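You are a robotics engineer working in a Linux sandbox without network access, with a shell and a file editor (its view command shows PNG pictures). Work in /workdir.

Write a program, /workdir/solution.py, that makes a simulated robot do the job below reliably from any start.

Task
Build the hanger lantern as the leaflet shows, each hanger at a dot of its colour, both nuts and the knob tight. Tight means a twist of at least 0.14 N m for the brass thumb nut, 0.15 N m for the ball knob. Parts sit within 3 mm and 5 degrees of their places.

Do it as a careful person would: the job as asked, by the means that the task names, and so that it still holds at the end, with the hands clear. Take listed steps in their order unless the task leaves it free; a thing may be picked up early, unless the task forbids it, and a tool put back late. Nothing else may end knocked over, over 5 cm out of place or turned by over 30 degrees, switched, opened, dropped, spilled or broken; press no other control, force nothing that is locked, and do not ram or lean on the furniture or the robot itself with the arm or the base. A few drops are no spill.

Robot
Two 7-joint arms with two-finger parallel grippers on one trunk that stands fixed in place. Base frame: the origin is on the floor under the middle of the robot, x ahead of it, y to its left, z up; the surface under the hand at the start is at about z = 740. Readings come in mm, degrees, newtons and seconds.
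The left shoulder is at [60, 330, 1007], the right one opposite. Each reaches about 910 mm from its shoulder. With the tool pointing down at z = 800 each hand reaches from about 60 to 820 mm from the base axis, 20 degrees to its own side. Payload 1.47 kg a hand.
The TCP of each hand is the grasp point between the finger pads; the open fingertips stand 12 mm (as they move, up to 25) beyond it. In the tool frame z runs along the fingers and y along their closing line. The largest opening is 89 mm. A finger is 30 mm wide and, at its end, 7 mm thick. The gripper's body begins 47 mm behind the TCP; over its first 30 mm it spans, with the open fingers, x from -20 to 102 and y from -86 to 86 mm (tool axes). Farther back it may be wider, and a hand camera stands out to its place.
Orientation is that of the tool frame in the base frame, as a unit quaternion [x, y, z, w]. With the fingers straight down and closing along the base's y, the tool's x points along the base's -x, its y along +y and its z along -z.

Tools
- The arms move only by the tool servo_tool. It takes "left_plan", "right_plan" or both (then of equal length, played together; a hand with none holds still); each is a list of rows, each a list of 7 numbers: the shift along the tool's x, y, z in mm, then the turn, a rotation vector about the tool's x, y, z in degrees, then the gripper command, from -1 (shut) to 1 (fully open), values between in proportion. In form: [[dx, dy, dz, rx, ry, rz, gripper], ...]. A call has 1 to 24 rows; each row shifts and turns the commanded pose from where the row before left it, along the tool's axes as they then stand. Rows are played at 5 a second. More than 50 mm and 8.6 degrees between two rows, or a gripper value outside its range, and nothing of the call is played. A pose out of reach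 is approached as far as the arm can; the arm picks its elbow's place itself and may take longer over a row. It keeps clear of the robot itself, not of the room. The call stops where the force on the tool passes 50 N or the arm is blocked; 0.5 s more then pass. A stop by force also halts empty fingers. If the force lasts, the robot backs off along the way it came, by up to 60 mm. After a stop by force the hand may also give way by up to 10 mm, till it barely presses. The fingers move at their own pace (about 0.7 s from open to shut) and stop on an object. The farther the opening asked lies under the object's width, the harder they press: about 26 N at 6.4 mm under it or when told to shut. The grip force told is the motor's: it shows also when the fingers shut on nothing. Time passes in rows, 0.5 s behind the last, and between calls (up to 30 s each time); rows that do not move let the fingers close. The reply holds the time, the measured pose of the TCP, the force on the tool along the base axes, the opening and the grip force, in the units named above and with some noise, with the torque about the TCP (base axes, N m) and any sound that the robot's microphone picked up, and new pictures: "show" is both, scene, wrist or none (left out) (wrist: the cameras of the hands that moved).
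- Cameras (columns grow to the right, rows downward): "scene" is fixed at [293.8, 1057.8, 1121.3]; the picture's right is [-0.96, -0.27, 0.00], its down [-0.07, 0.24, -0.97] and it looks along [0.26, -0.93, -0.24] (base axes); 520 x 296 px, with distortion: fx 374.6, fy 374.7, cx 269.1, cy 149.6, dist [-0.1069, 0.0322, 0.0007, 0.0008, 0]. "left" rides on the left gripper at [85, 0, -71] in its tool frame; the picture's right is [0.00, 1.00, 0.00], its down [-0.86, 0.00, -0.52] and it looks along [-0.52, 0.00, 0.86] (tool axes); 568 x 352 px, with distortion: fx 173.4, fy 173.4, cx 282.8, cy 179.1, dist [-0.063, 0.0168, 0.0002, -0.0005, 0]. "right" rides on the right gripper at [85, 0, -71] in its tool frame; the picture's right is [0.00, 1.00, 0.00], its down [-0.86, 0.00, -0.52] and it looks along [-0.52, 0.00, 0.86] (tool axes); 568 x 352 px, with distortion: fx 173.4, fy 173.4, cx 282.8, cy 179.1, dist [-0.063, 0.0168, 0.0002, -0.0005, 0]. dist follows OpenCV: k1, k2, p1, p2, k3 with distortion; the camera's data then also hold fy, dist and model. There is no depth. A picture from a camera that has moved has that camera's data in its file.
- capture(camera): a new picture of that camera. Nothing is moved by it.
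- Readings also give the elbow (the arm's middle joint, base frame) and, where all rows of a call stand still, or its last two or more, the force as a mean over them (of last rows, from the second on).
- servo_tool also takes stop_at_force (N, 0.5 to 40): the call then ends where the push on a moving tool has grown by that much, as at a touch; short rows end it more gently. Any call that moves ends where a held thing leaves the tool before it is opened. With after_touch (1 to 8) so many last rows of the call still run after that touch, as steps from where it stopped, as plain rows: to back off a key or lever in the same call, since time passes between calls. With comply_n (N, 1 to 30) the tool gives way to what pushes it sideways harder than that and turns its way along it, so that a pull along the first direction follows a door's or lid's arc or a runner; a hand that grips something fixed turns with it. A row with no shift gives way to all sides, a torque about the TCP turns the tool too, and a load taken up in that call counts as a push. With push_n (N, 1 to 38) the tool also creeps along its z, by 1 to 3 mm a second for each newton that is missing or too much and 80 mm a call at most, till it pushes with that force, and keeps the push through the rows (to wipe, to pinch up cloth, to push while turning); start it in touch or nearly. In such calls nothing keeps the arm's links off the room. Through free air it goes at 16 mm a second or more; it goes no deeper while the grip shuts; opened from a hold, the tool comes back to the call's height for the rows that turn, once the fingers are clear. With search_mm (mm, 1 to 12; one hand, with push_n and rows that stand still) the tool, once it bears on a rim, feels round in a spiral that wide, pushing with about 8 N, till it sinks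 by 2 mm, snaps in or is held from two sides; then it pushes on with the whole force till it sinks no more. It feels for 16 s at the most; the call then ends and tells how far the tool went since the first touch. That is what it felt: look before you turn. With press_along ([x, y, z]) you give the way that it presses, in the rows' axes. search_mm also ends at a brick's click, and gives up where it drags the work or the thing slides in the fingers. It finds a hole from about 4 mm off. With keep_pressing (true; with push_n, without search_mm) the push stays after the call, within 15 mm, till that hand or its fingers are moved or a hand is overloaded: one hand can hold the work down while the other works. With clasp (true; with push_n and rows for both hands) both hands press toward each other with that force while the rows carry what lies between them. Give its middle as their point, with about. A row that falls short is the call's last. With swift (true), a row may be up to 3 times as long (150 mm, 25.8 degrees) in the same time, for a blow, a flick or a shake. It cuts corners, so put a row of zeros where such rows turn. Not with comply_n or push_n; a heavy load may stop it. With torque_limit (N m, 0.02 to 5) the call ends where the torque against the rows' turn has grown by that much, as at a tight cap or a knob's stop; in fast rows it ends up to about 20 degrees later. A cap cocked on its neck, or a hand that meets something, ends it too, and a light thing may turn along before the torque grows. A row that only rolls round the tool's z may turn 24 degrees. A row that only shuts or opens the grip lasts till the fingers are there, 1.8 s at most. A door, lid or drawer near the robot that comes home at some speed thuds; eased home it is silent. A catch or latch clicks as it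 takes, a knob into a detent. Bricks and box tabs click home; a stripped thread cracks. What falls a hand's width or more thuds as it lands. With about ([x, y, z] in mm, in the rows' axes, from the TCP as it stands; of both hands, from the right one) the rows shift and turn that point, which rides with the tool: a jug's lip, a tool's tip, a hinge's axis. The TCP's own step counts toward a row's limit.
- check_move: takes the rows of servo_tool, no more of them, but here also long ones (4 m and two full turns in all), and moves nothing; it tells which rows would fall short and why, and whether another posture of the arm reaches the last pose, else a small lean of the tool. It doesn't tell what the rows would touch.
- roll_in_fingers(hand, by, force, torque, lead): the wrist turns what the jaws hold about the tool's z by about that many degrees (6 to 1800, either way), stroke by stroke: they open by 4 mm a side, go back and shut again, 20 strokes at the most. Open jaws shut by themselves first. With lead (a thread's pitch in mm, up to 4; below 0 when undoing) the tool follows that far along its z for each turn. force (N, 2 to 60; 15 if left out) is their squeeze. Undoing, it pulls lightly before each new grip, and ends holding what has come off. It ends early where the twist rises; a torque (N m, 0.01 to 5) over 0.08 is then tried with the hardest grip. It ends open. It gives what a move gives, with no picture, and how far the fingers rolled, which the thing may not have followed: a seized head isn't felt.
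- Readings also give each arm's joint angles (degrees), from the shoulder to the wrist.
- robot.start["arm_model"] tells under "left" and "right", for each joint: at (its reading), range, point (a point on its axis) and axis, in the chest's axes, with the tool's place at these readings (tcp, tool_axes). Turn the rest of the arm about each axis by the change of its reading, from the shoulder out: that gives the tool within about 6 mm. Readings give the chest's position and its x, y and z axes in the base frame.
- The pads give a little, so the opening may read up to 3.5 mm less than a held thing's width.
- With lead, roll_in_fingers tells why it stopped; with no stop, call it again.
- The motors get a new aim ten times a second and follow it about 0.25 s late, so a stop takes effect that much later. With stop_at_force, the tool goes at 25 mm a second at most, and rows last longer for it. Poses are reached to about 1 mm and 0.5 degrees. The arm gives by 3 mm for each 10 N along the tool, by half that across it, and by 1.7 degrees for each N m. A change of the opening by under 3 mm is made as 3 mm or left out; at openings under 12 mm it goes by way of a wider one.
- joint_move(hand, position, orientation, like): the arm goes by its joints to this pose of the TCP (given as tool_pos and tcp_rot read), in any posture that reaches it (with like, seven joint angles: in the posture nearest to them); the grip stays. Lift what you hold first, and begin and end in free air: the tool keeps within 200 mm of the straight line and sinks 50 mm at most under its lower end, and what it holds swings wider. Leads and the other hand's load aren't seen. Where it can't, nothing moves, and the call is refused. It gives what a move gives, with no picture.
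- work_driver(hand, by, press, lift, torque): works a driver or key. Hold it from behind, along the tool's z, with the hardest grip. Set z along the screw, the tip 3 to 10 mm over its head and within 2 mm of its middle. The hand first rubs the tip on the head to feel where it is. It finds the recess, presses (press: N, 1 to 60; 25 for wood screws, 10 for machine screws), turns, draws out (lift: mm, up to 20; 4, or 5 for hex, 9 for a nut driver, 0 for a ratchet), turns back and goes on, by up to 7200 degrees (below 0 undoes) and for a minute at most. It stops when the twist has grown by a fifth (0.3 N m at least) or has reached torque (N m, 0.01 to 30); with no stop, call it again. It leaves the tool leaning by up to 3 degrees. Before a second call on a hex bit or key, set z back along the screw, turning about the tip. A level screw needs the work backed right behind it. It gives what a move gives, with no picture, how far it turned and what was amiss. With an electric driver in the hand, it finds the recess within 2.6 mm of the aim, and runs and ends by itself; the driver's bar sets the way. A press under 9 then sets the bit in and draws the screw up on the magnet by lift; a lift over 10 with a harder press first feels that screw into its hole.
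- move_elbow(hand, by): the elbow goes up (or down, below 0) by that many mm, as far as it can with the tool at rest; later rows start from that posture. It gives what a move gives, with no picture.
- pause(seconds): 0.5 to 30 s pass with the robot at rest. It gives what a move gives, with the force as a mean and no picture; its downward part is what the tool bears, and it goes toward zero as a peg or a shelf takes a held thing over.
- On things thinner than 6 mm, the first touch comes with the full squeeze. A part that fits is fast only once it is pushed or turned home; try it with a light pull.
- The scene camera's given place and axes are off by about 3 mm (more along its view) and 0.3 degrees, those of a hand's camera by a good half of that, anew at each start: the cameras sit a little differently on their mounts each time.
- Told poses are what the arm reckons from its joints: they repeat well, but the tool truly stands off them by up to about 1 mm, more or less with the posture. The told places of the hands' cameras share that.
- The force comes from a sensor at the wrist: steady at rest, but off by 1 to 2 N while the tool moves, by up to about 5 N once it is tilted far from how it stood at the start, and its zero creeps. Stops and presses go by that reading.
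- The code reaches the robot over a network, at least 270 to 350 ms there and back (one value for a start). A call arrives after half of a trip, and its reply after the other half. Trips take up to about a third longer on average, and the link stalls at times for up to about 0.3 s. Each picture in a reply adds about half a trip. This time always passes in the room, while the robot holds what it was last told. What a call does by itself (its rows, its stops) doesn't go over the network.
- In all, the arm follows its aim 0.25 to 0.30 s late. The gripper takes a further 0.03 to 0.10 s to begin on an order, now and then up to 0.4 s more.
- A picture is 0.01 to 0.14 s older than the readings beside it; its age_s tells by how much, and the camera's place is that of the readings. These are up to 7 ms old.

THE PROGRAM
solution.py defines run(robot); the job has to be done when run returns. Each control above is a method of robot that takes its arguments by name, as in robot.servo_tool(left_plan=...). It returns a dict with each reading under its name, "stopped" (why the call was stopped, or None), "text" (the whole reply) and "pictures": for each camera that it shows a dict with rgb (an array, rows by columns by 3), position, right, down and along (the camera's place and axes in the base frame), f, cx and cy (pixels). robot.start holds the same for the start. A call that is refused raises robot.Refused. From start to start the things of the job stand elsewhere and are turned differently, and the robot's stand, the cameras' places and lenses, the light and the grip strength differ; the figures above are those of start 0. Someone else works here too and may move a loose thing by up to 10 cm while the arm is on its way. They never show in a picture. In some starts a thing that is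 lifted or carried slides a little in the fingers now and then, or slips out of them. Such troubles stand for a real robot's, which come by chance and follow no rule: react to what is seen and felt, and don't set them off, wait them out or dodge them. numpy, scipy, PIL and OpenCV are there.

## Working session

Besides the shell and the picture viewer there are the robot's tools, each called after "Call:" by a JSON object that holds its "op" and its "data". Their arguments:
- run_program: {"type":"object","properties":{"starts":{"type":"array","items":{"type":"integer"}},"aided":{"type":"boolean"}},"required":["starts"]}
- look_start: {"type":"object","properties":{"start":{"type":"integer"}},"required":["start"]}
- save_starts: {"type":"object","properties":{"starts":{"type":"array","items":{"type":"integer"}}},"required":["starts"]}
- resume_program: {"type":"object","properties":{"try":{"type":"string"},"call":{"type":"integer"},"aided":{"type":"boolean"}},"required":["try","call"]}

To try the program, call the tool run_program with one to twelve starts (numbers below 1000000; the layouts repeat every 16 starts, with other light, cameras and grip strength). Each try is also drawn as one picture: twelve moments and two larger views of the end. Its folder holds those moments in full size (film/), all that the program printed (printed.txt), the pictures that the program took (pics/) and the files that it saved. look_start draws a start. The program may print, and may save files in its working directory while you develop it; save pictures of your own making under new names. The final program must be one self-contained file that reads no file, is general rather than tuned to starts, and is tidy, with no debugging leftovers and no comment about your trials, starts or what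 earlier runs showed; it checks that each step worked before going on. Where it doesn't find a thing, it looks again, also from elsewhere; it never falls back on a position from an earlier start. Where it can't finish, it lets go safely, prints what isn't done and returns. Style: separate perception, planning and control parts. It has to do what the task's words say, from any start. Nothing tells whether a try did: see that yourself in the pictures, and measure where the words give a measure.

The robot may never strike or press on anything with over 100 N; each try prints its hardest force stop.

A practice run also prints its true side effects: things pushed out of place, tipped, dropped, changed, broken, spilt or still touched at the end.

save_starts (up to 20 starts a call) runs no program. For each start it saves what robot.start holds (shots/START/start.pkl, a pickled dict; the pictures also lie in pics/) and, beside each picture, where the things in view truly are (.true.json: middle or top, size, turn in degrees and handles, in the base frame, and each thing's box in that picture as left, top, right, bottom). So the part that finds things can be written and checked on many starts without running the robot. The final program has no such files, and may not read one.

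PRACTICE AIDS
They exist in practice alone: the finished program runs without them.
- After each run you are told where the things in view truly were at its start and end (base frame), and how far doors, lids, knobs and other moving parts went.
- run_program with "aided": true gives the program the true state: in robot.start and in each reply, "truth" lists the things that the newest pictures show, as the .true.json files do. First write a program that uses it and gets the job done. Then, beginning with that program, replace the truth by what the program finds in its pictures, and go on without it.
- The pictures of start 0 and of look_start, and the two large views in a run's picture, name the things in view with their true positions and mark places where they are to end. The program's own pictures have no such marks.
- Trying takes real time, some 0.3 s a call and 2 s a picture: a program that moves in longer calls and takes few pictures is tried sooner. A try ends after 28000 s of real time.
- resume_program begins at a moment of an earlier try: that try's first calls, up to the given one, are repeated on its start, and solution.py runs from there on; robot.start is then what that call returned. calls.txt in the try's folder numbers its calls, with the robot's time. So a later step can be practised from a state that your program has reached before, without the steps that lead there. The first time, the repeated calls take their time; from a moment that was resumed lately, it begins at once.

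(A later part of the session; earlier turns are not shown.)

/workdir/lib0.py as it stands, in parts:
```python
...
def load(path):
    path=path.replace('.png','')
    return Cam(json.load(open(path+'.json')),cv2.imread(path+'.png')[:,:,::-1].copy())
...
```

View /workdir/v/a.png

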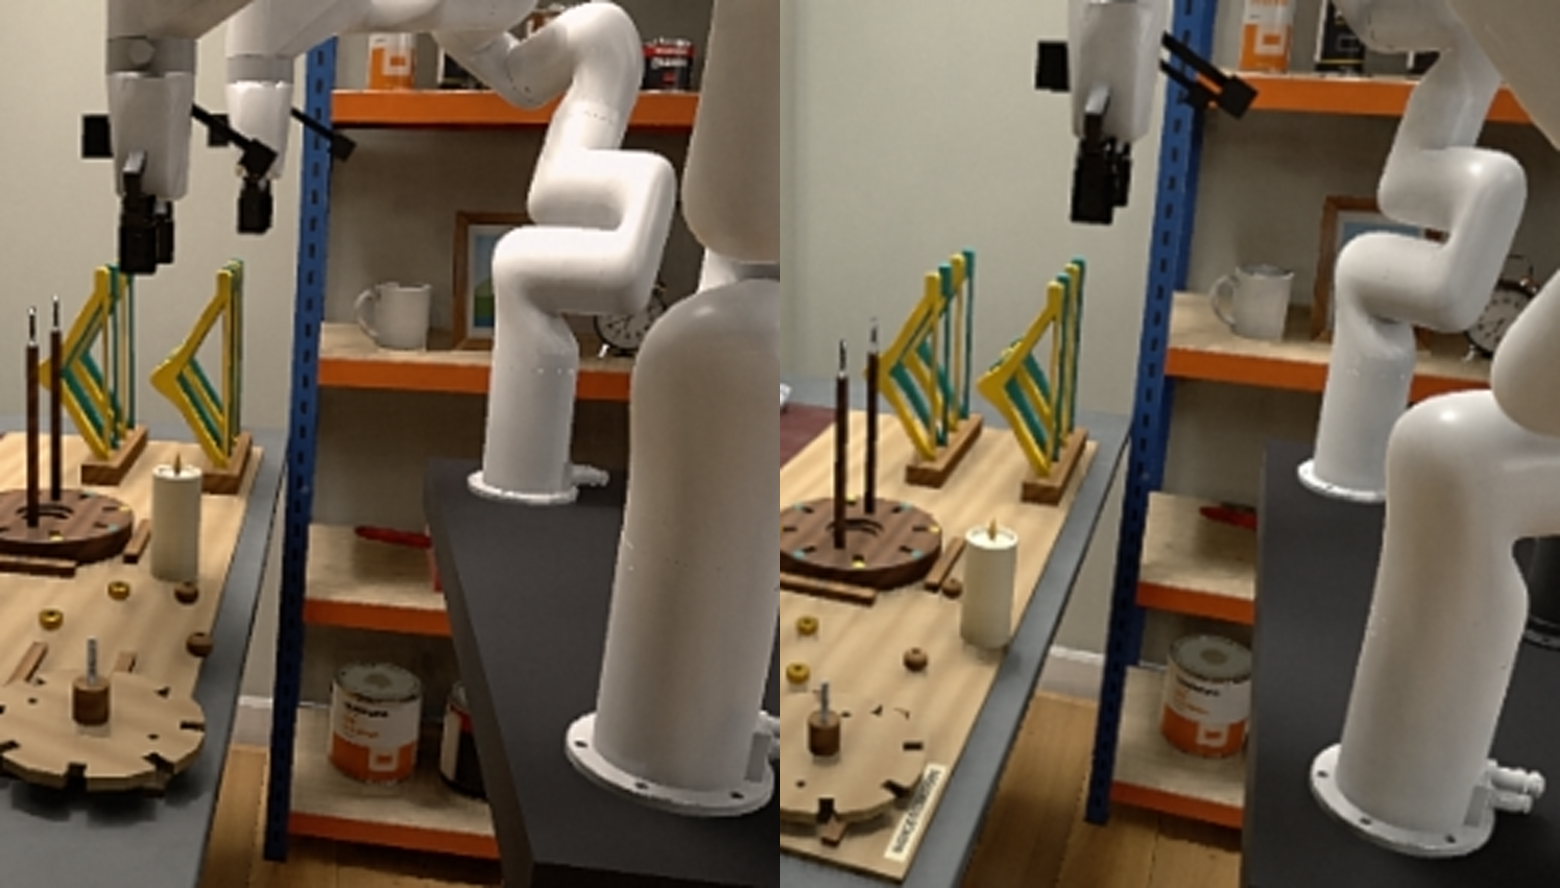

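```bash
cd /workdir; ls; cat b.sh; wc -l src/* exp/* lib0.py
```

```text
__pycache__
b.sh
exp
kin0.py
lib0.py
m1.py
m2.py
m3.py
mot0.py
pics
runs
sheet.py
shots
solution.py
src
start0
v
#!/bin/bash
cd /workdir; cat src/10_geometry.py src/40_kin.py exp/ctl.py exp/$1.py > solution.py; python -c "import ast;ast.parse(open('solution.py').read())"
  100 src/10_geometry.py
   62 src/40_kin.py
   57 exp/ctl.py
   37 exp/e1.py
   21 exp/e2.py
   22 exp/e3.py
   17 exp/e4.py
  104 lib0.py
  420 total
```

```bash
cd /workdir; cat src/10_geometry.py src/40_kin.py exp/ctl.py
```

```text
"""Builds the hanger lantern: candle, sleeve, beads, disc, nuts, hangers, lid and knob.

Lengths are in mm, angles in degrees, forces in N, all in the robot's base frame unless said otherwise.
"""
from dataclasses import dataclass, field, replace

import cv2
import numpy as np
from scipy.ndimage import gaussian_filter1d, maximum_filter
from scipy.optimize import least_squares
from scipy.spatial.transform import Rotation


class Trouble(Exception):
    """A step did not go as it should."""


class Slipped(Trouble):
    """The held part has left the fingers."""


# ======================================================================================================
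# Geometry
# ======================================================================================================

X, Y, Z = np.eye(3)


def rot(axis, degrees):
    return Rotation.from_rotvec(np.asarray(axis, float) * np.radians(degrees)).as_matrix()


def rotvec(matrix):
    return Rotation.from_matrix(matrix).as_rotvec(degrees=True)


def heading(azimuth):
    return np.array([np.cos(np.radians(azimuth)), np.sin(np.radians(azimuth)), 0.0])


def azimuth_of(vector):
    return float(np.degrees(np.arctan2(vector[1], vector[0])))


def wrap(angle, period=360.0):
    return (angle + period / 2) % period - period / 2


def unit(vectors):
    return vectors / (np.linalg.norm(vectors, axis=-1, keepdims=True) + 1e-12)


def flat(vector):
    return np.asarray(vector, float) * [1, 1, 0]


def lean(azimuth, tilt):
    """Tool axes with the fingers down, tilted toward the azimuth, and the camera on that side."""
    return rot(Z, azimuth) @ rot(Y, -tilt) @ np.diag([1.0, -1.0, -1.0])


@dataclass(frozen=True, eq=False)
class Pose:
    p: np.ndarray
    R: np.ndarray = field(default_factory=lambda: np.eye(3))

    def __matmul__(self, other):
        if isinstance(other, Pose):
            return Pose(self.p + self.R @ other.p, self.R @ other.R)
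        return np.asarray(other, float) @ self.R.T + self.p

    def __add__(self, shift):
        return Pose(self.p + shift, self.R)

    def __sub__(self, shift):
        return Pose(self.p - shift, self.R)

    @property
    def inv(self):
        return Pose(-self.R.T @ self.p, self.R.T)

    @property
    def yaw(self):
        return azimuth_of(self.R[:, 0])

    @property
    def tilt(self):
        return float(np.degrees(np.arccos(np.clip(self.R[2, 2], -1, 1))))

    def turned(self, matrix, about):
        return Pose(about + matrix @ (self.p - about), matrix @ self.R)

    def toward(self, other, share):
        turn = rotvec(self.R.T @ other.R)
        return Pose(self.p + share * (other.p - self.p), self.R @ rot(turn, share))


def upright(position, yaw=0.0):
    return Pose(np.asarray(position, float), rot(Z, yaw))


class Kinematics:
    """One arm's joints. All methods take any number of leading axes."""

    STRAIGHT = 23.0
    SEEDS = np.array([[0, 10, 0, 100, *wrist] for wrist in
                      ((0, 60, 0), (-90, 60, 110), (90, 60, -110), (0, -50, 0), (60, -70, -40), (-60, -70, 40))], float)

    def __init__(self, start, side):
        model = start["arm_model"][side]
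        chest = Pose(np.array(start["chest position"], float), np.array(start["chest axes"], float).T)
        self.zero = np.array(model["at"], float)
        self.limits = np.array(model["range"], float)
        self.points = chest @ model["point"]
        self.axes = unit(np.array(model["axis"]) @ chest.R.T)
        self.tool = chest @ Pose(np.array(model["tcp"], float), np.array(model["tool_axes"], float).T)
        self.cross = np.cross(np.eye(3), self.axes[:, None])
        self.shoulder = self.points[0]

    def forward(self, q):
        """Tool position and axes, and a point on each joint's axis with its direction."""
        angles = np.radians(q - self.zero)[..., None, None]
        turns = np.eye(3) + np.sin(angles) * self.cross + (1 - np.cos(angles)) * (self.cross @ self.cross)
        turn, shift = np.broadcast_to(np.eye(3), q.shape[:-1] + (3, 3)), np.zeros(3)
        points, axes = [], []
        for joint in range(7):
            points.append(turn @ self.points[joint] + shift)
            axes.append(turn @ self.axes[joint])
            turn = turn @ turns[..., joint, :, :]
            shift = points[-1] - turn @ self.points[joint]
        return turn @ self.tool.p + shift, turn @ self.tool.R, np.stack(points, -2), np.stack(axes, -2)

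    def pose(self, q):
        return Pose(*self.forward(np.asarray(q, float))[:2])

    def inverse(self, position, axes, seed, rounds=30):
        """Joint angles near the seed, with its upper-arm roll, and whether they reach the pose."""
        q = np.array(seed, float)
        for _ in range(rounds):
            at, facing, points, joints = self.forward(q)
            twist = rotvec((axes @ facing.swapaxes(-1, -2)).reshape(-1, 3, 3)).reshape(at.shape)
            error = np.concatenate([position - at, 200 * np.radians(twist)], -1)
            jacobian = np.concatenate([np.cross(joints, at[..., None, :] - points), 200 * joints], -1)
            jacobian[..., 2, :] = 0
            normal = jacobian.swapaxes(-1, -2) @ jacobian + 9 * np.eye(6)
            step = np.degrees(jacobian @ np.linalg.solve(normal, error[..., None]))[..., 0]
            q += step * np.minimum(1, 25 / (np.abs(step).max(-1, keepdims=True) + 1e-9))
            q[..., 3] = np.maximum(q[..., 3], self.STRAIGHT + 1)
        q[..., [4, 6]] = wrap(q[..., [4, 6]])
        return q, np.linalg.norm(error, axis=-1) < 0.5

    def postures(self, position, axes):
        """Elbow-up joint angles for each of the wrist's ways of reaching the poses."""
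        seeds = np.broadcast_to(self.SEEDS, position.shape[:-1] + self.SEEDS.shape).copy()
        wrist = position - 247 * axes[..., 2] - self.shoulder
        seeds[..., 0] = self.axes[0, 2] * np.degrees(np.arctan2(wrist[..., 1], wrist[..., 0]))[..., None]
        return self.inverse(position[..., None, :], axes[..., None, :, :], seeds)

    def room(self, q):
        """How far the joints are from their ends, a stretched elbow and a straight wrist."""
        ends = np.minimum(q - self.limits[:, 0], self.limits[:, 1] - q).min(-1)
        return np.minimum.reduce([ends, q[..., 3] - self.STRAIGHT, np.abs(q[..., 5]) + 5])

import pickle
np.set_printoptions(precision=1,suppress=True,linewidth=200)
def tipz(gap): return 12+np.sqrt(55**2-(gap/2-9)**2)-42.04
class H:
    def __init__(s,robot,side,start=None,gap=None):
        s.robot,s.side=robot,side
        s.kin=Kinematics(robot.start if 'arm_model' in robot.start else pickle.load(open('/workdir/shots/0/start.pkl','rb')),side)
        s.take(robot.start);s.aim=s.pose;s.g=1. if gap is None else gap/44.5-1
    def take(s,r):
        s.r=r;k=s.side+'_'
        s.pose=Pose(np.array(r[k+'tool_pos']),Rotation.from_quat(r[k+'tcp_rot']).as_matrix())
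        s.F=np.array(r[k+'force']);s.T=np.array(r[k+'torque']);s.gap=r[k+'finger_gap'];s.q=np.array(r[k+'joint angles'])
        return r
    def log(s,tag):
        ex=[l for l in s.r['text'].split('\n') if not l.startswith(('t:','left_','right_','chest','left joints','right joints'))]
        print(s.side[0],tag,'p',s.pose.p,'err',s.pose.p-s.aim.p,rotvec(s.pose.R@s.aim.R.T),'F',s.F,'T',s.T.tolist(),'gap',s.gap,'q',s.q.round().astype(int).tolist(),'t',s.r['t'],*[e[:200] for e in ex])
    def rows(s,poses):
        out=[];a=s.aim
        for b in poses:
            d=a.inv@b;out.append([float(v) for v in [*d.p,*rotvec(d.R),s.g]]);a=b
        return out
    def play(s,poses,tag='go',**kw):
        while poses:
            now,poses=poses[:24],poses[24:]
            k=dict(kw)
            if poses:k.pop('show',None)
            a=s.aim
            r=s.take(s.robot.servo_tool(**{s.side+'_plan':s.rows(now)},**k));s.aim=now[-1]
            if 'out of reach' in r['text']: s.log(tag);raise Trouble('reach')
            if r['stopped'] or 'push_n' in k or 'comply_n' in k:
                d=now[-1].p-a.p
                if 'line' in r['text'] and np.linalg.norm(rotvec(a.R.T@now[-1].R))<.01: s.aim=Pose(a.p+unit(d)*(unit(d)@(s.pose.p-a.p)),a.R)
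                else: s.aim=s.pose
                if r['stopped']:break
        s.log(tag);return r
    def go(s,to,step=30,turn=8,settle=0,**kw):
        if not isinstance(to,Pose): to=s.aim+np.array(to,float)
        n=int(max(1,np.ceil(np.linalg.norm(to.p-s.aim.p)/step),np.ceil(np.linalg.norm(rotvec(s.aim.R.T@to.R))/turn)))
        return s.play([s.aim.toward(to,(i+1)/n) for i in range(n)]+[to]*settle,**kw)
    def touch(s,d,f=2,step=2,**kw): return s.go(d,step=step,stop_at_force=f,tag='touch',**kw)
    def grip(s,gap,n=1,**kw):
        s.g=gap/44.5-1;return s.play([s.aim]*n,tag='grip',**kw)
    def still(s,n=2,**kw): return s.play([s.aim]*n,tag='still',**kw)
    def jm(s,to,q=None):
        if q is None:
            qs,ok=s.kin.postures(to.p,to.R);room=s.kin.room(qs)
            sc=np.where(ok,np.minimum(room,25)-.02*np.abs(qs-s.q).sum(1),-999);q=qs[sc.argmax()]
            if not ok.any(): raise Trouble('ik')
        s.take(s.robot.joint_move(hand=s.side,position=to.p.tolist(),orientation=Rotation.from_matrix(to.R).as_quat().tolist(),like=q.tolist()))
        s.aim=to;s.log('jm')
    def look(s): return s.robot.capture(camera=s.side)
def tell(r,*names):
    for t in r.get('truth',[]):
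        if any(n in t['name'] for n in names): print('    truth',t['name'],t['centre'],t['yaw'],t['tilt'],t['foot_top_z'])
def V(*a): return np.array(a,float)
def P(p,az,tilt): return Pose(np.array(p,float),lean(az,tilt))
```

```bash
cd /workdir; cat lib0.py; for e in 1 2 3 4; do echo "--- e$e"; cat exp/e$e.py; done; cat sheet.py; ls runs
```

```text
import numpy as np, cv2, json
from scipy.spatial.transform import Rotation as Rot

class Cam:
    def __init__(s, d, rgb=None):
        s.p=np.array(d['position'],float)
        R=np.array([d['right'],d['down'],d['along']],float).T
        u,_,vt=np.linalg.svd(R); s.R=u@vt
        s.K=np.array([[d['f'],0,d['cx']],[0,d.get('fy',d['f']),d['cy']],[0,0,1.]])
        s.dist=np.array(d.get('dist',[0]*5),float)
        s.rgb=rgb if rgb is not None else d.get('rgb')
    def project(s,P):
        P=np.asarray(P,float); c=(P-s.p)@s.R
        x=c[...,0]/c[...,2]; y=c[...,1]/c[...,2]
        k1,k2,p1,p2,k3=s.dist; r2=x*x+y*y
        g=1+r2*(k1+r2*(k2+r2*k3))
        xd=x*g+2*p1*x*y+p2*(r2+2*x*x); yd=y*g+p1*(r2+2*y*y)+2*p2*x*y
        return np.stack([s.K[0,0]*xd+s.K[0,2],s.K[1,1]*yd+s.K[1,2]],-1)
    def ray(s,uv):
        uv=np.asarray(uv,float)
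        n=cv2.undistortPointsIter(uv.reshape(-1,1,2),s.K,s.dist,None,None,(3,50,1e-9)).reshape(-1,2)
        d=np.c_[n,np.ones(len(n))]@s.R.T
        return (d/np.linalg.norm(d,axis=1,keepdims=True)).reshape(uv.shape[:-1]+(3,))
    def on_z(s,uv,z):
        d=s.ray(uv); return s.p+d*((z-s.p[2])/d[...,2])[...,None]
def load(path):
    path=path.replace('.png','')
    return Cam(json.load(open(path+'.json')),cv2.imread(path+'.png')[:,:,::-1].copy())
def tri(obs):
    A=np.zeros((3,3));b=np.zeros(3)
    for c,uv in obs:
        d=c.ray(uv);M=np.eye(3)-np.outer(d,d);A+=M;b+=M@c.p
    P=np.linalg.solve(A,b)
    return P,[float(np.linalg.norm(c.project(P)-uv).round(2)) for c,uv in obs]
def plane(cam,o,ex,ey,w,h,k=6,grid=10):
    "picture resampled on a plane: o is the middle, k px per mm"
    u=(np.arange(int(w*k))+.5)/k-w/2;v=(np.arange(int(h*k))+.5)/k-h/2
    P=np.array(o,float)+u[None,:,None]*np.array(ex,float)+v[:,None,None]*np.array(ey,float)
    uv=cam.project(P).astype(np.float32)
    im=cv2.remap(cam.rgb[:,:,::-1].copy(),uv[...,0],uv[...,1],cv2.INTER_CUBIC)
    if grid:
        for a in np.arange(-(w//2//grid)*grid,w/2+.1,grid):
            for b in np.arange(-(h//2//grid)*grid,h/2+.1,grid):
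                cv2.circle(im,(int((a+w/2)*k),int((b+h/2)*k)),2 if (a%50==0 and b%50==0) else 1,(255,0,255),-1)
    return im
def top(cam,x,y,z,w,h=None,k=6,grid=10):
    return plane(cam,[x,y,z],[0,1,0],[1,0,0],w,h or w,k,grid)
from scipy.optimize import least_squares
from scipy.ndimage import map_coordinates, gaussian_filter1d
def circle(c,r,n=24):
    a=np.arange(n)*2*np.pi/n
    return np.array(c,float)+r*np.c_[np.cos(a),np.sin(a),0*a], np.c_[-np.sin(a),np.cos(a),0*a]
def seg(a,b,n=6):
    a=np.array(a,float);b=np.array(b,float);t=(np.arange(n)+1)/(n+1)
    return a+t[:,None]*(b-a),np.tile((b-a)/np.linalg.norm(b-a),(n,1))
def edges(cam,P,T,reach):
    uv=cam.project(P);t=cam.project(P+.05*T)-uv;t/=np.linalg.norm(t,axis=1,keepdims=True)+1e-12
    n=np.c_[t[:,1],-t[:,0]]
    s=np.arange(-reach-2,reach+2.01,.25)
    pr=0
    for o in (-.7,0,.7):
        q=(uv[:,None]+s[None,:,None]*n[:,None]+o*t[:,None]).astype(np.float32)
        pr=pr+cv2.remap(lin(cam),q[...,0],q[...,1],cv2.INTER_CUBIC)/3
    g=np.linalg.norm(gaussian_filter1d(pr,2.4,axis=1,order=1),axis=2)*4
    sc=(np.abs(pr).mean((1,2))[:,None]/255+.01)**(-.545)/2.2;g=g*sc;w=g*np.exp(-.5*(s/reach)**2*.7);w[:,:8]=0;w[:,-8:]=0
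    w[:,1:-1]*=(g[:,1:-1]>=g[:,:-2])&(g[:,1:-1]>=g[:,2:])
    k=np.clip(w.argmax(1),1,len(s)-2);i=np.arange(len(k))
    a,b,c=g[i,k-1],g[i,k],g[i,k+1]
    d=s[k]+.25*np.clip((a-c)/(2*(a-2*b+c)-1e-9),-1,1)
    h,W=cam.rgb.shape[:2]
    ok=(w[i,k]>3)&(uv[:,0]>3)&(uv[:,1]>3)&(uv[:,0]<W-4)&(uv[:,1]<h-4)&(((P-cam.p)@cam.R[:,2])>10)
    return uv+d[:,None]*n,n,ok*np.minimum(1,b/10)
def moved(cam,m):
    import copy
    c=copy.copy(cam);c.p=cam.p+cam.R@m[:3];c.R=cam.R@Rot.from_rotvec(np.array(m[3:6]),degrees=True).as_matrix();return c
def fit(views,x0,sig,reaches=(4,3,2,1.5),draw=None):
    "views(x)->list of (cam,P,T)"
    x=np.array(x0,float);x0=x.copy();sig=np.array(sig,float)
    for r in reaches:
        E=[edges(c,P,T,r) for c,P,T in views(x)]
        def res(x):
            return np.concatenate([((c.project(P)-e)*n).sum(1)*w/.3 for (c,P,T),(e,n,w) in zip(views(x),E)]+[(x-x0)/sig*.3])
        o=least_squares(res,x,loss='cauchy',f_scale=r/1.5,x_scale=sig);x=o.x
    if draw:
        ims=[]
        for (c,P,T),(e,n,w) in zip(views(x),E):
            uv=c.project(P);lo=np.maximum(uv.min(0)-8,0).astype(int);hi=np.minimum(uv.max(0)+8,c.rgb.shape[1::-1]).astype(int)
            k=480/max(hi-lo);im=cv2.resize(c.rgb[lo[1]:hi[1],lo[0]:hi[0],::-1],None,fx=k,fy=k,interpolation=cv2.INTER_CUBIC)
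            for p in np.clip(uv,-999,999): cv2.circle(im,tuple(((p-lo+.5)*k).astype(int)),1,(255,0,255),-1)
            ims.append(cv2.copyMakeBorder(im,0,482-im.shape[0],0,482-im.shape[1],0))
        while len(ims)%min(3,len(ims)):ims.append(ims[0]*0)
        cv2.imwrite(draw,np.vstack([np.hstack(ims[i:i+3]) for i in range(0,len(ims),3)]))
    r=o.fun[:-len(x)];r=r[r!=0]*.3
    return x,np.median(np.abs(r))
def cat(l): return np.vstack([a for a,b in l]),np.vstack([b for a,b in l])
def cyl(cam,c,r,z0,z1,n=8):
    d=np.array(c[:2])-cam.p[:2];D=np.linalg.norm(d);d/=D;s=np.array([-d[1],d[0]])
    k=min(r/D,.99)
    return [seg([*(c[:2]+r*(g*s*np.sqrt(1-k*k)-k*d)),z0],[*(c[:2]+r*(g*s*np.sqrt(1-k*k)-k*d)),z1],n) for g in (1,-1)]
def rz(a): return Rot.from_euler('z',a,degrees=True).as_matrix()
_l={}
def lin(c):
    if id(c.rgb) not in _l:_l[id(c.rgb)]=(255*(c.rgb/255.)**2.2).astype(np.float32)
    return _l[id(c.rgb)]
--- e1
B=V(567.3,4.3,0)
def run(robot):
    L=H(robot,'left');R=H(robot,'right')
    R.jm(P([380,-230,1120],20,0))
    L.jm(P([450,150,1100],-30,10))
    # candle
    az=0;C=V(425,74,822);t=45
    g=P(C-10*heading(az),az,t)
    L.jm(g-50*g.R[:,2]+60*Z);L.grip(62);L.go(g-50*g.R[:,2],show='wrist');L.go(g,step=15,settle=1,show='wrist');L.grip(0)
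    tell(L.go(60*Z,step=15,show='both'),'candle')
    g=P(B+[-10,0,865],0,t)
    L.jm(g-70*X+15*Z);L.go(g-70*X,show='wrist');tell(L.go(g,step=15,settle=2,show='both'),'candle')
    tell(L.touch(-35*Z,show='both'),'candle')
    L.grip(51);tell(L.go(-70*X,step=15,show='both'),'candle')
    # sleeve
    az=22;t=78;S=V(667,210,865);d=8*np.sin(np.radians(t))+15*np.cos(np.radians(t))+8.5
    g=P(S-d*heading(az),az,t)
    L.go(V(-20,0,60));L.jm(P([480,200,1000],20,60));L.jm(g-70*heading(az)+70*Z);L.grip(72);L.go(g-60*heading(az),show='wrist');L.go(g,step=15,settle=1,show='wrist');L.grip(0)
    tell(L.go(130*Z,step=20,show='both'),'sleeve');L.jm(P([490,150,1000],10,t))
    g=P(B+[-d,0,1000],0,t)
    L.jm(g-70*X);tell(L.still(1,show='both'),'sleeve');tell(L.go(g,step=15,settle=2,show='both'),'sleeve')
    L.touch(-95*Z,step=5);tell(L.still(1,show='both'),'sleeve')
    tell(L.touch(-30*Z,show='both'),'sleeve')
    L.grip(63);tell(L.go(-70*X,step=15,show='both'),'sleeve','candle')
    L.go(V(-20,0,120))
    L.jm(P([480,120,1080],-25,10))
    # beads
    for b,py in (((405,138),-46),((381,244),46)):
        t=0;az=-25
        g=P([*b,749+2+25],az,t)
        L.jm(g+80*Z);L.grip(35);L.go(g+30*Z,show='wrist');L.go(g,step=10,settle=1,show='wrist');L.grip(0)
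        tell(L.go(100*Z,show='wrist'),'bead')
        g=P(B+[0,py,989+27+10],az,t)
        L.go(V(0,0,160));L.jm(g);tell(L.still(2,show='both'),'bead')
        tell(L.touch(-50*Z,show='both'),'bead')
        L.grip(30);tell(L.go(60*Z,step=15,show='both'),'bead')
        L.jm(P([450,150,1050],-25,0))
--- e2
B=V(567.5,4.5,0)
def run(robot):
    L=H(robot,'left',gap=30);R=H(robot,'right')
    g=P([434,399,793],50,0)
    L.jm(g+110*Z);L.grip(37);L.go(g+60*Z,show='wrist');L.go(g,step=15,settle=1,show='wrist');L.grip(0)
    tell(L.go(100*Z,show='wrist'),'disc');L.go(V(0,-50,150))
    g=P(B+[0,0,1040],-22,0)
    L.jm(g+10*Z);tell(L.go(g,settle=2,show='both'),'disc')
    tell(L.touch(-45*Z,show='both'),'disc')
    L.grip(33);tell(L.go(60*Z,step=15,show='both'),'disc')
    L.jm(P([450,150,1050],-25,0))
    az=0
    g=P([506,222,749+1.5+25],az,0)
    L.jm(g+80*Z);L.grip(35);L.go(g+30*Z,show='wrist');L.go(g,step=10,settle=1,show='wrist');L.grip(0)
    tell(L.go(100*Z,show='wrist'),'nut')
    g=P(B+[0,46,991+27+10],90,0)
    L.go(V(0,0,170));L.jm(g+15*Z);tell(L.go(g,settle=2,show='both'),'nut')
    tell(L.touch(-30*Z,step=1,show='both'),'nut')
    for i in range(3):
        r=L.take(robot.roll_in_fingers(hand='left',by=360,force=15,torque=0.07,lead=1.0));L.aim=L.pose;L.g=L.gap/44.5-1;L.log('roll')
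        tell(L.look(),'nut')
--- e3
import time
B=V(567.5,4.5,0)
def run(robot):
    L=H(robot,'left',gap=30);R=H(robot,'right')
    c=V(567.6,51.0,0)
    L.go(V(0,0,40));z=984+27
    L.jm(P(c+(z+40)*Z,140,0));L.go(P(c+z*Z,140,0),settle=1)
    def rows(deg,dz,gap,n): return [[0,0,dz/n,0,0,deg/n,gap/44.5-1]]*n
    t0=time.time()
    for i in range(20):
        plan=rows(0,0,14,1)+rows(120,1/3,14,5)+rows(0,0,14,1)+rows(0,0,26,1)+rows(-120,0,26,5)
        r=L.take(robot.servo_tool(left_plan=plan,torque_limit=0.11));L.aim=L.aim-Z/3;L.log('stroke')
        if r['stopped']: tell(L.look(),'nut','base');break
    print('real',time.time()-t0)
    L.aim=L.pose;L.g=-1
    L.still(3)
    L.go(L.aim.turned(rot(Z,8),L.aim.p),settle=2,tag='back')
    for i in range(24):
        L.go(L.aim.turned(rot(Z,-3),L.aim.p),settle=3,tag='tight')
        if abs(L.T[2])>.3:break
    tell(L.look(),'nut','base')
    L.grip(30);tell(L.go(50*Z,show='both'),'nut','base','disc')
--- e4
import json,time
def run(robot):
    t0=time.time();print(time.ctime())
    L=H(robot,'left');R=H(robot,'right')
    tr=robot.start['truth'];h=[t['centre'] for t in tr if 'hanger' in t['name']]
    B=V(min(c[0] for c in h)+114,max(c[1] for c in h)+224,0)
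    def cam(c,az,t=30):
        Rr=lean(az,t);return Pose(B+np.array(c,float)-Rr@[85,0,-71],Rr)
    R.jm(P([380,-230,1120],20,0));R.grip(0,show='wrist')
    L.jm(P([430,150,1100],-30,10));L.grip(45,show='wrist');L.g=-1
    for c in ([-170,190,1060],[-170,350,1060],[10,350,1060],[10,190,1060]):
        L.jm(cam(c,0));L.still(1,show='wrist')
    L.jm(P([400,330,1100],0,10))
    for c in ([-190,-300,1170],[-50,-260,1170]):
        R.jm(cam(c,0));R.still(1,show='wrist')
    R.grip(28,show='wrist')
    print(time.ctime(),time.time()-t0)
import sys,cv2,numpy as np,os
def sheet(fs,out,cols=3,k=1,crop=None):
    ims=[]
    for f in fs:
        im=cv2.imread(f)
        if crop: im=im[crop[1]:crop[3],crop[0]:crop[2]]
        im=cv2.resize(im,None,fx=k,fy=k,interpolation=cv2.INTER_CUBIC)
        cv2.putText(im,os.path.basename(f)[:-4],(3,14),0,.5,(255,0,255),1)
        ims.append(im)
    h=max(i.shape[0] for i in ims);w=max(i.shape[1] for i in ims)
    ims=[cv2.copyMakeBorder(i,0,h-i.shape[0],0,w-i.shape[1],0) for i in ims]
    while len(ims)%cols: ims.append(ims[0]*0)
    cv2.imwrite(out,np.vstack([np.hstack(ims[i:i+cols]) for i in range(0,len(ims),cols)]))
if __name__=='__main__':
    sheet(sys.argv[4:],sys.argv[1],int(sys.argv[2]),float(sys.argv[3]))
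002_start1
003_start0
004_start0
005_start0
006_start0
007_start0
008_start0
009_start0
010_start0
011_start0
012_start1
012_start10
012_start11
012_start13
012_start14
012_start15
012_start2
012_start4
012_start5
012_start6
012_start7
012_start8
```

View /workdir/start0/pics/000_scene.png

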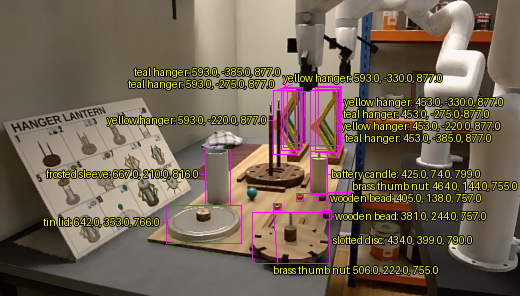

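View /workdir/start0/pics/000_left.png

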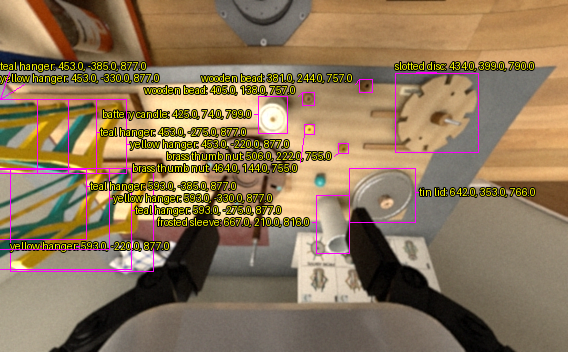

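```bash
cd /workdir; ls runs/004_start0/pics runs/006_start0/pics runs/012_start1/pics | head -120; ls v; python -c "
import json
for t in json.load(open('shots/0/pics/000_scene.true.json'))[:20] if isinstance(json.load(open('shots/0/pics/000_scene.true.json')),list) else json.load(open('shots/0/pics/000_scene.true.json')).items(): print(t)
" | cut -c1-300 | head -30
```

```text
runs/004_start0/pics:
000_left.json
000_left.png
000_right.json
000_right.png
000_scene.json
000_scene.png
002_left.json
002_left.png
004_left.json
004_left.png
007_left.json
007_left.png
010_left.json
010_left.png
012_left.json
012_left.png
016_left.json
016_left.png
019_left.json
019_left.png
021_left.json
021_left.png
027_left.json
027_left.png
029_left.json
029_left.png
032_left.json
032_left.png
035_left.json
035_left.png
038_left.json
038_left.png
040_left.json
040_left.png
043_left.json
043_left.png
046_left.json
046_left.png
050_left.json
050_left.png
053_left.json
053_left.png
057_right.json
057_right.png
059_right.json
059_right.png
062_right.json
062_right.png
066_right.json
066_right.png
068_right.json
068_right.png
071_right.json
071_right.png
073_right.json
073_right.png

runs/006_start0/pics:
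000_left.json
000_left.png
000_right.json
000_right.png
000_scene.json
000_scene.png
005_left.json
005_left.png
008_left.json
008_left.png
010_left.json
010_left.png
013_left.json
013_left.png
015_left.json
015_left.png
018_left.json
018_left.png
022_left.json
022_left.png
024_left.json
024_left.png
027_left.json
027_left.png
030_left.json
030_left.png
032_left.json
032_left.png
035_left.json
035_left.png
039_left.json
039_left.png
041_left.json
041_left.png
044_left.json
044_left.png
047_left.json
047_left.png
050_left.json
050_left.png
052_left.json
052_left.png
055_left.json
055_left.png
059_left.json
059_left.png
061_left.json
061_left.png
065_left.json
065_left.png
068_left.json
068_left.png

runs/012_start1/pics:
000_left.json
000_left.png
000_right.json
000_right.png
000_scene.json
000_scene.png
002_right.json
a.png
all_left.png
all_right.png
all_scene.png
b.png
c.png
d.png
e.png
leaf.png
s.png
s0_left.png
s0_right.png
s0_scene.png
('time_s', 0.0)
('things', [{'name': 'battery candle', 'centre': [425.0, 74.0, 799.0], 'size': [45.0, 45.0, 100.0], 'yaw': -23.0, 'tilt': 0, 'foot_top_z': [749.0, 849.0], 'box': [310, 151, 327, 194]}, {'name': 'frosted sleeve', 'centre': [667.0, 210.0, 816.0], 'size': [58.0, 58.0, 135.0], 'yaw': -90.0, 'tilt': 0, '
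```

```bash
cd /workdir; python sheet.py v/a.png 3 1 runs/004_start0/pics/0{57,59,62,66,68,71,73}_right.png runs/012_start1/pics/*_right.png; ls runs/012_start1/pics; python - <<'E'
import json
d=json.load(open('shots/0/pics/000_scene.true.json'))
for k,v in d.items():
    if k=='things':
        for t in v: print(t)
    else: print(k,v)
E
```

```text
000_left.json
000_left.png
000_right.json
000_right.png
000_scene.json
000_scene.png
002_right.json
002_right.png
005_left.json
005_left.png
008_left.json
008_left.png
012_left.json
012_left.png
014_left.json
014_left.png
017_left.json
017_left.png
021_right.json
021_right.png
023_right.json
023_right.png
024_right.json
024_right.png
time_s 0.0
{'name': 'battery candle', 'centre': [425.0, 74.0, 799.0], 'size': [45.0, 45.0, 100.0], 'yaw': -23.0, 'tilt': 0, 'foot_top_z': [749.0, 849.0], 'box': [310, 151, 327, 194]}
{'name': 'frosted sleeve', 'centre': [667.0, 210.0, 816.0], 'size': [58.0, 58.0, 135.0], 'yaw': -90.0, 'tilt': 0, 'foot_top_z': [749.0, 884.0], 'box': [205, 149, 230, 205]}
{'name': 'wooden bead', 'centre': [405.0, 138.0, 757.0], 'size': [21.0, 21.0, 16.0], 'yaw': 82.0, 'tilt': 0, 'foot_top_z': [749.0, 765.0], 'box': [318, 193, 326, 201]}
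{'name': 'wooden bead', 'centre': [381.0, 244.0, 757.0], 'size': [21.0, 21.0, 16.0], 'yaw': -171.0, 'tilt': 0, 'foot_top_z': [749.0, 765.0], 'box': [322, 210, 331, 219]}
{'name': 'slotted disc', 'centre': [434.0, 399.0, 790.0], 'size': [152.0, 152.0, 66.0], 'yaw': -18.0, 'tilt': 0, 'foot_top_z': [757.0, 823.0], 'box': [252, 212, 329, 263]}
{'name': 'yellow hanger', 'centre': [453.0, -220.0, 877.0], 'size': [92.0, 10.0, 250.0], 'yaw': 0.0, 'tilt': 1, 'foot_top_z': [751.0, 1003.0], 'box': [310, 90, 337, 157]}
{'name': 'teal hanger', 'centre': [453.0, -275.0, 877.0], 'size': [92.0, 10.0, 250.0], 'yaw': 0.0, 'tilt': 1, 'foot_top_z': [751.0, 1003.0], 'box': [315, 89, 339, 152]}
{'name': 'yellow hanger', 'centre': [453.0, -330.0, 877.0], 'size': [92.0, 10.0, 250.0], 'yaw': 0.0, 'tilt': 1, 'foot_top_z': [751.0, 1003.0], 'box': [315, 87, 340, 149]}
{'name': 'teal hanger', 'centre': [453.0, -385.0, 877.0], 'size': [92.0, 10.0, 250.0], 'yaw': 0.0, 'tilt': 1, 'foot_top_z': [751.0, 1003.0], 'box': [318, 86, 341, 145]}
{'name': 'yellow hanger', 'centre': [593.0, -220.0, 877.0], 'size': [92.0, 10.0, 250.0], 'yaw': 0.0, 'tilt': 1, 'foot_top_z': [751.0, 1003.0], 'box': [273, 90, 297, 154]}
{'name': 'teal hanger', 'centre': [593.0, -275.0, 877.0], 'size': [92.0, 10.0, 250.0], 'yaw': 0.0, 'tilt': 1, 'foot_top_z': [751.0, 1003.0], 'box': [281, 88, 300, 150]}
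{'name': 'yellow hanger', 'centre': [593.0, -330.0, 877.0], 'size': [92.0, 10.0, 250.0], 'yaw': 0.0, 'tilt': 1, 'foot_top_z': [751.0, 1003.0], 'box': [283, 87, 302, 147]}
{'name': 'teal hanger', 'centre': [593.0, -385.0, 877.0], 'size': [92.0, 10.0, 250.0], 'yaw': 0.0, 'tilt': 1, 'foot_top_z': [751.0, 1003.0], 'box': [287, 91, 305, 143]}
{'name': 'tin lid', 'centre': [642.0, 353.0, 766.0], 'size': [167.0, 167.0, 34.0], 'yaw': -90.0, 'tilt': 0, 'foot_top_z': [749.0, 783.0], 'box': [166, 205, 241, 243]}
{'name': 'brass thumb nut', 'centre': [506.0, 222.0, 755.0], 'size': [20.0, 20.0, 12.0], 'yaw': 137.0, 'tilt': 0, 'foot_top_z': [749.0, 761.0], 'box': [273, 203, 281, 210]}
{'name': 'brass thumb nut', 'centre': [464.0, 144.0, 755.0], 'size': [20.0, 20.0, 12.0], 'yaw': -61.0, 'tilt': 0, 'foot_top_z': [749.0, 761.0], 'box': [296, 193, 303, 201]}
```

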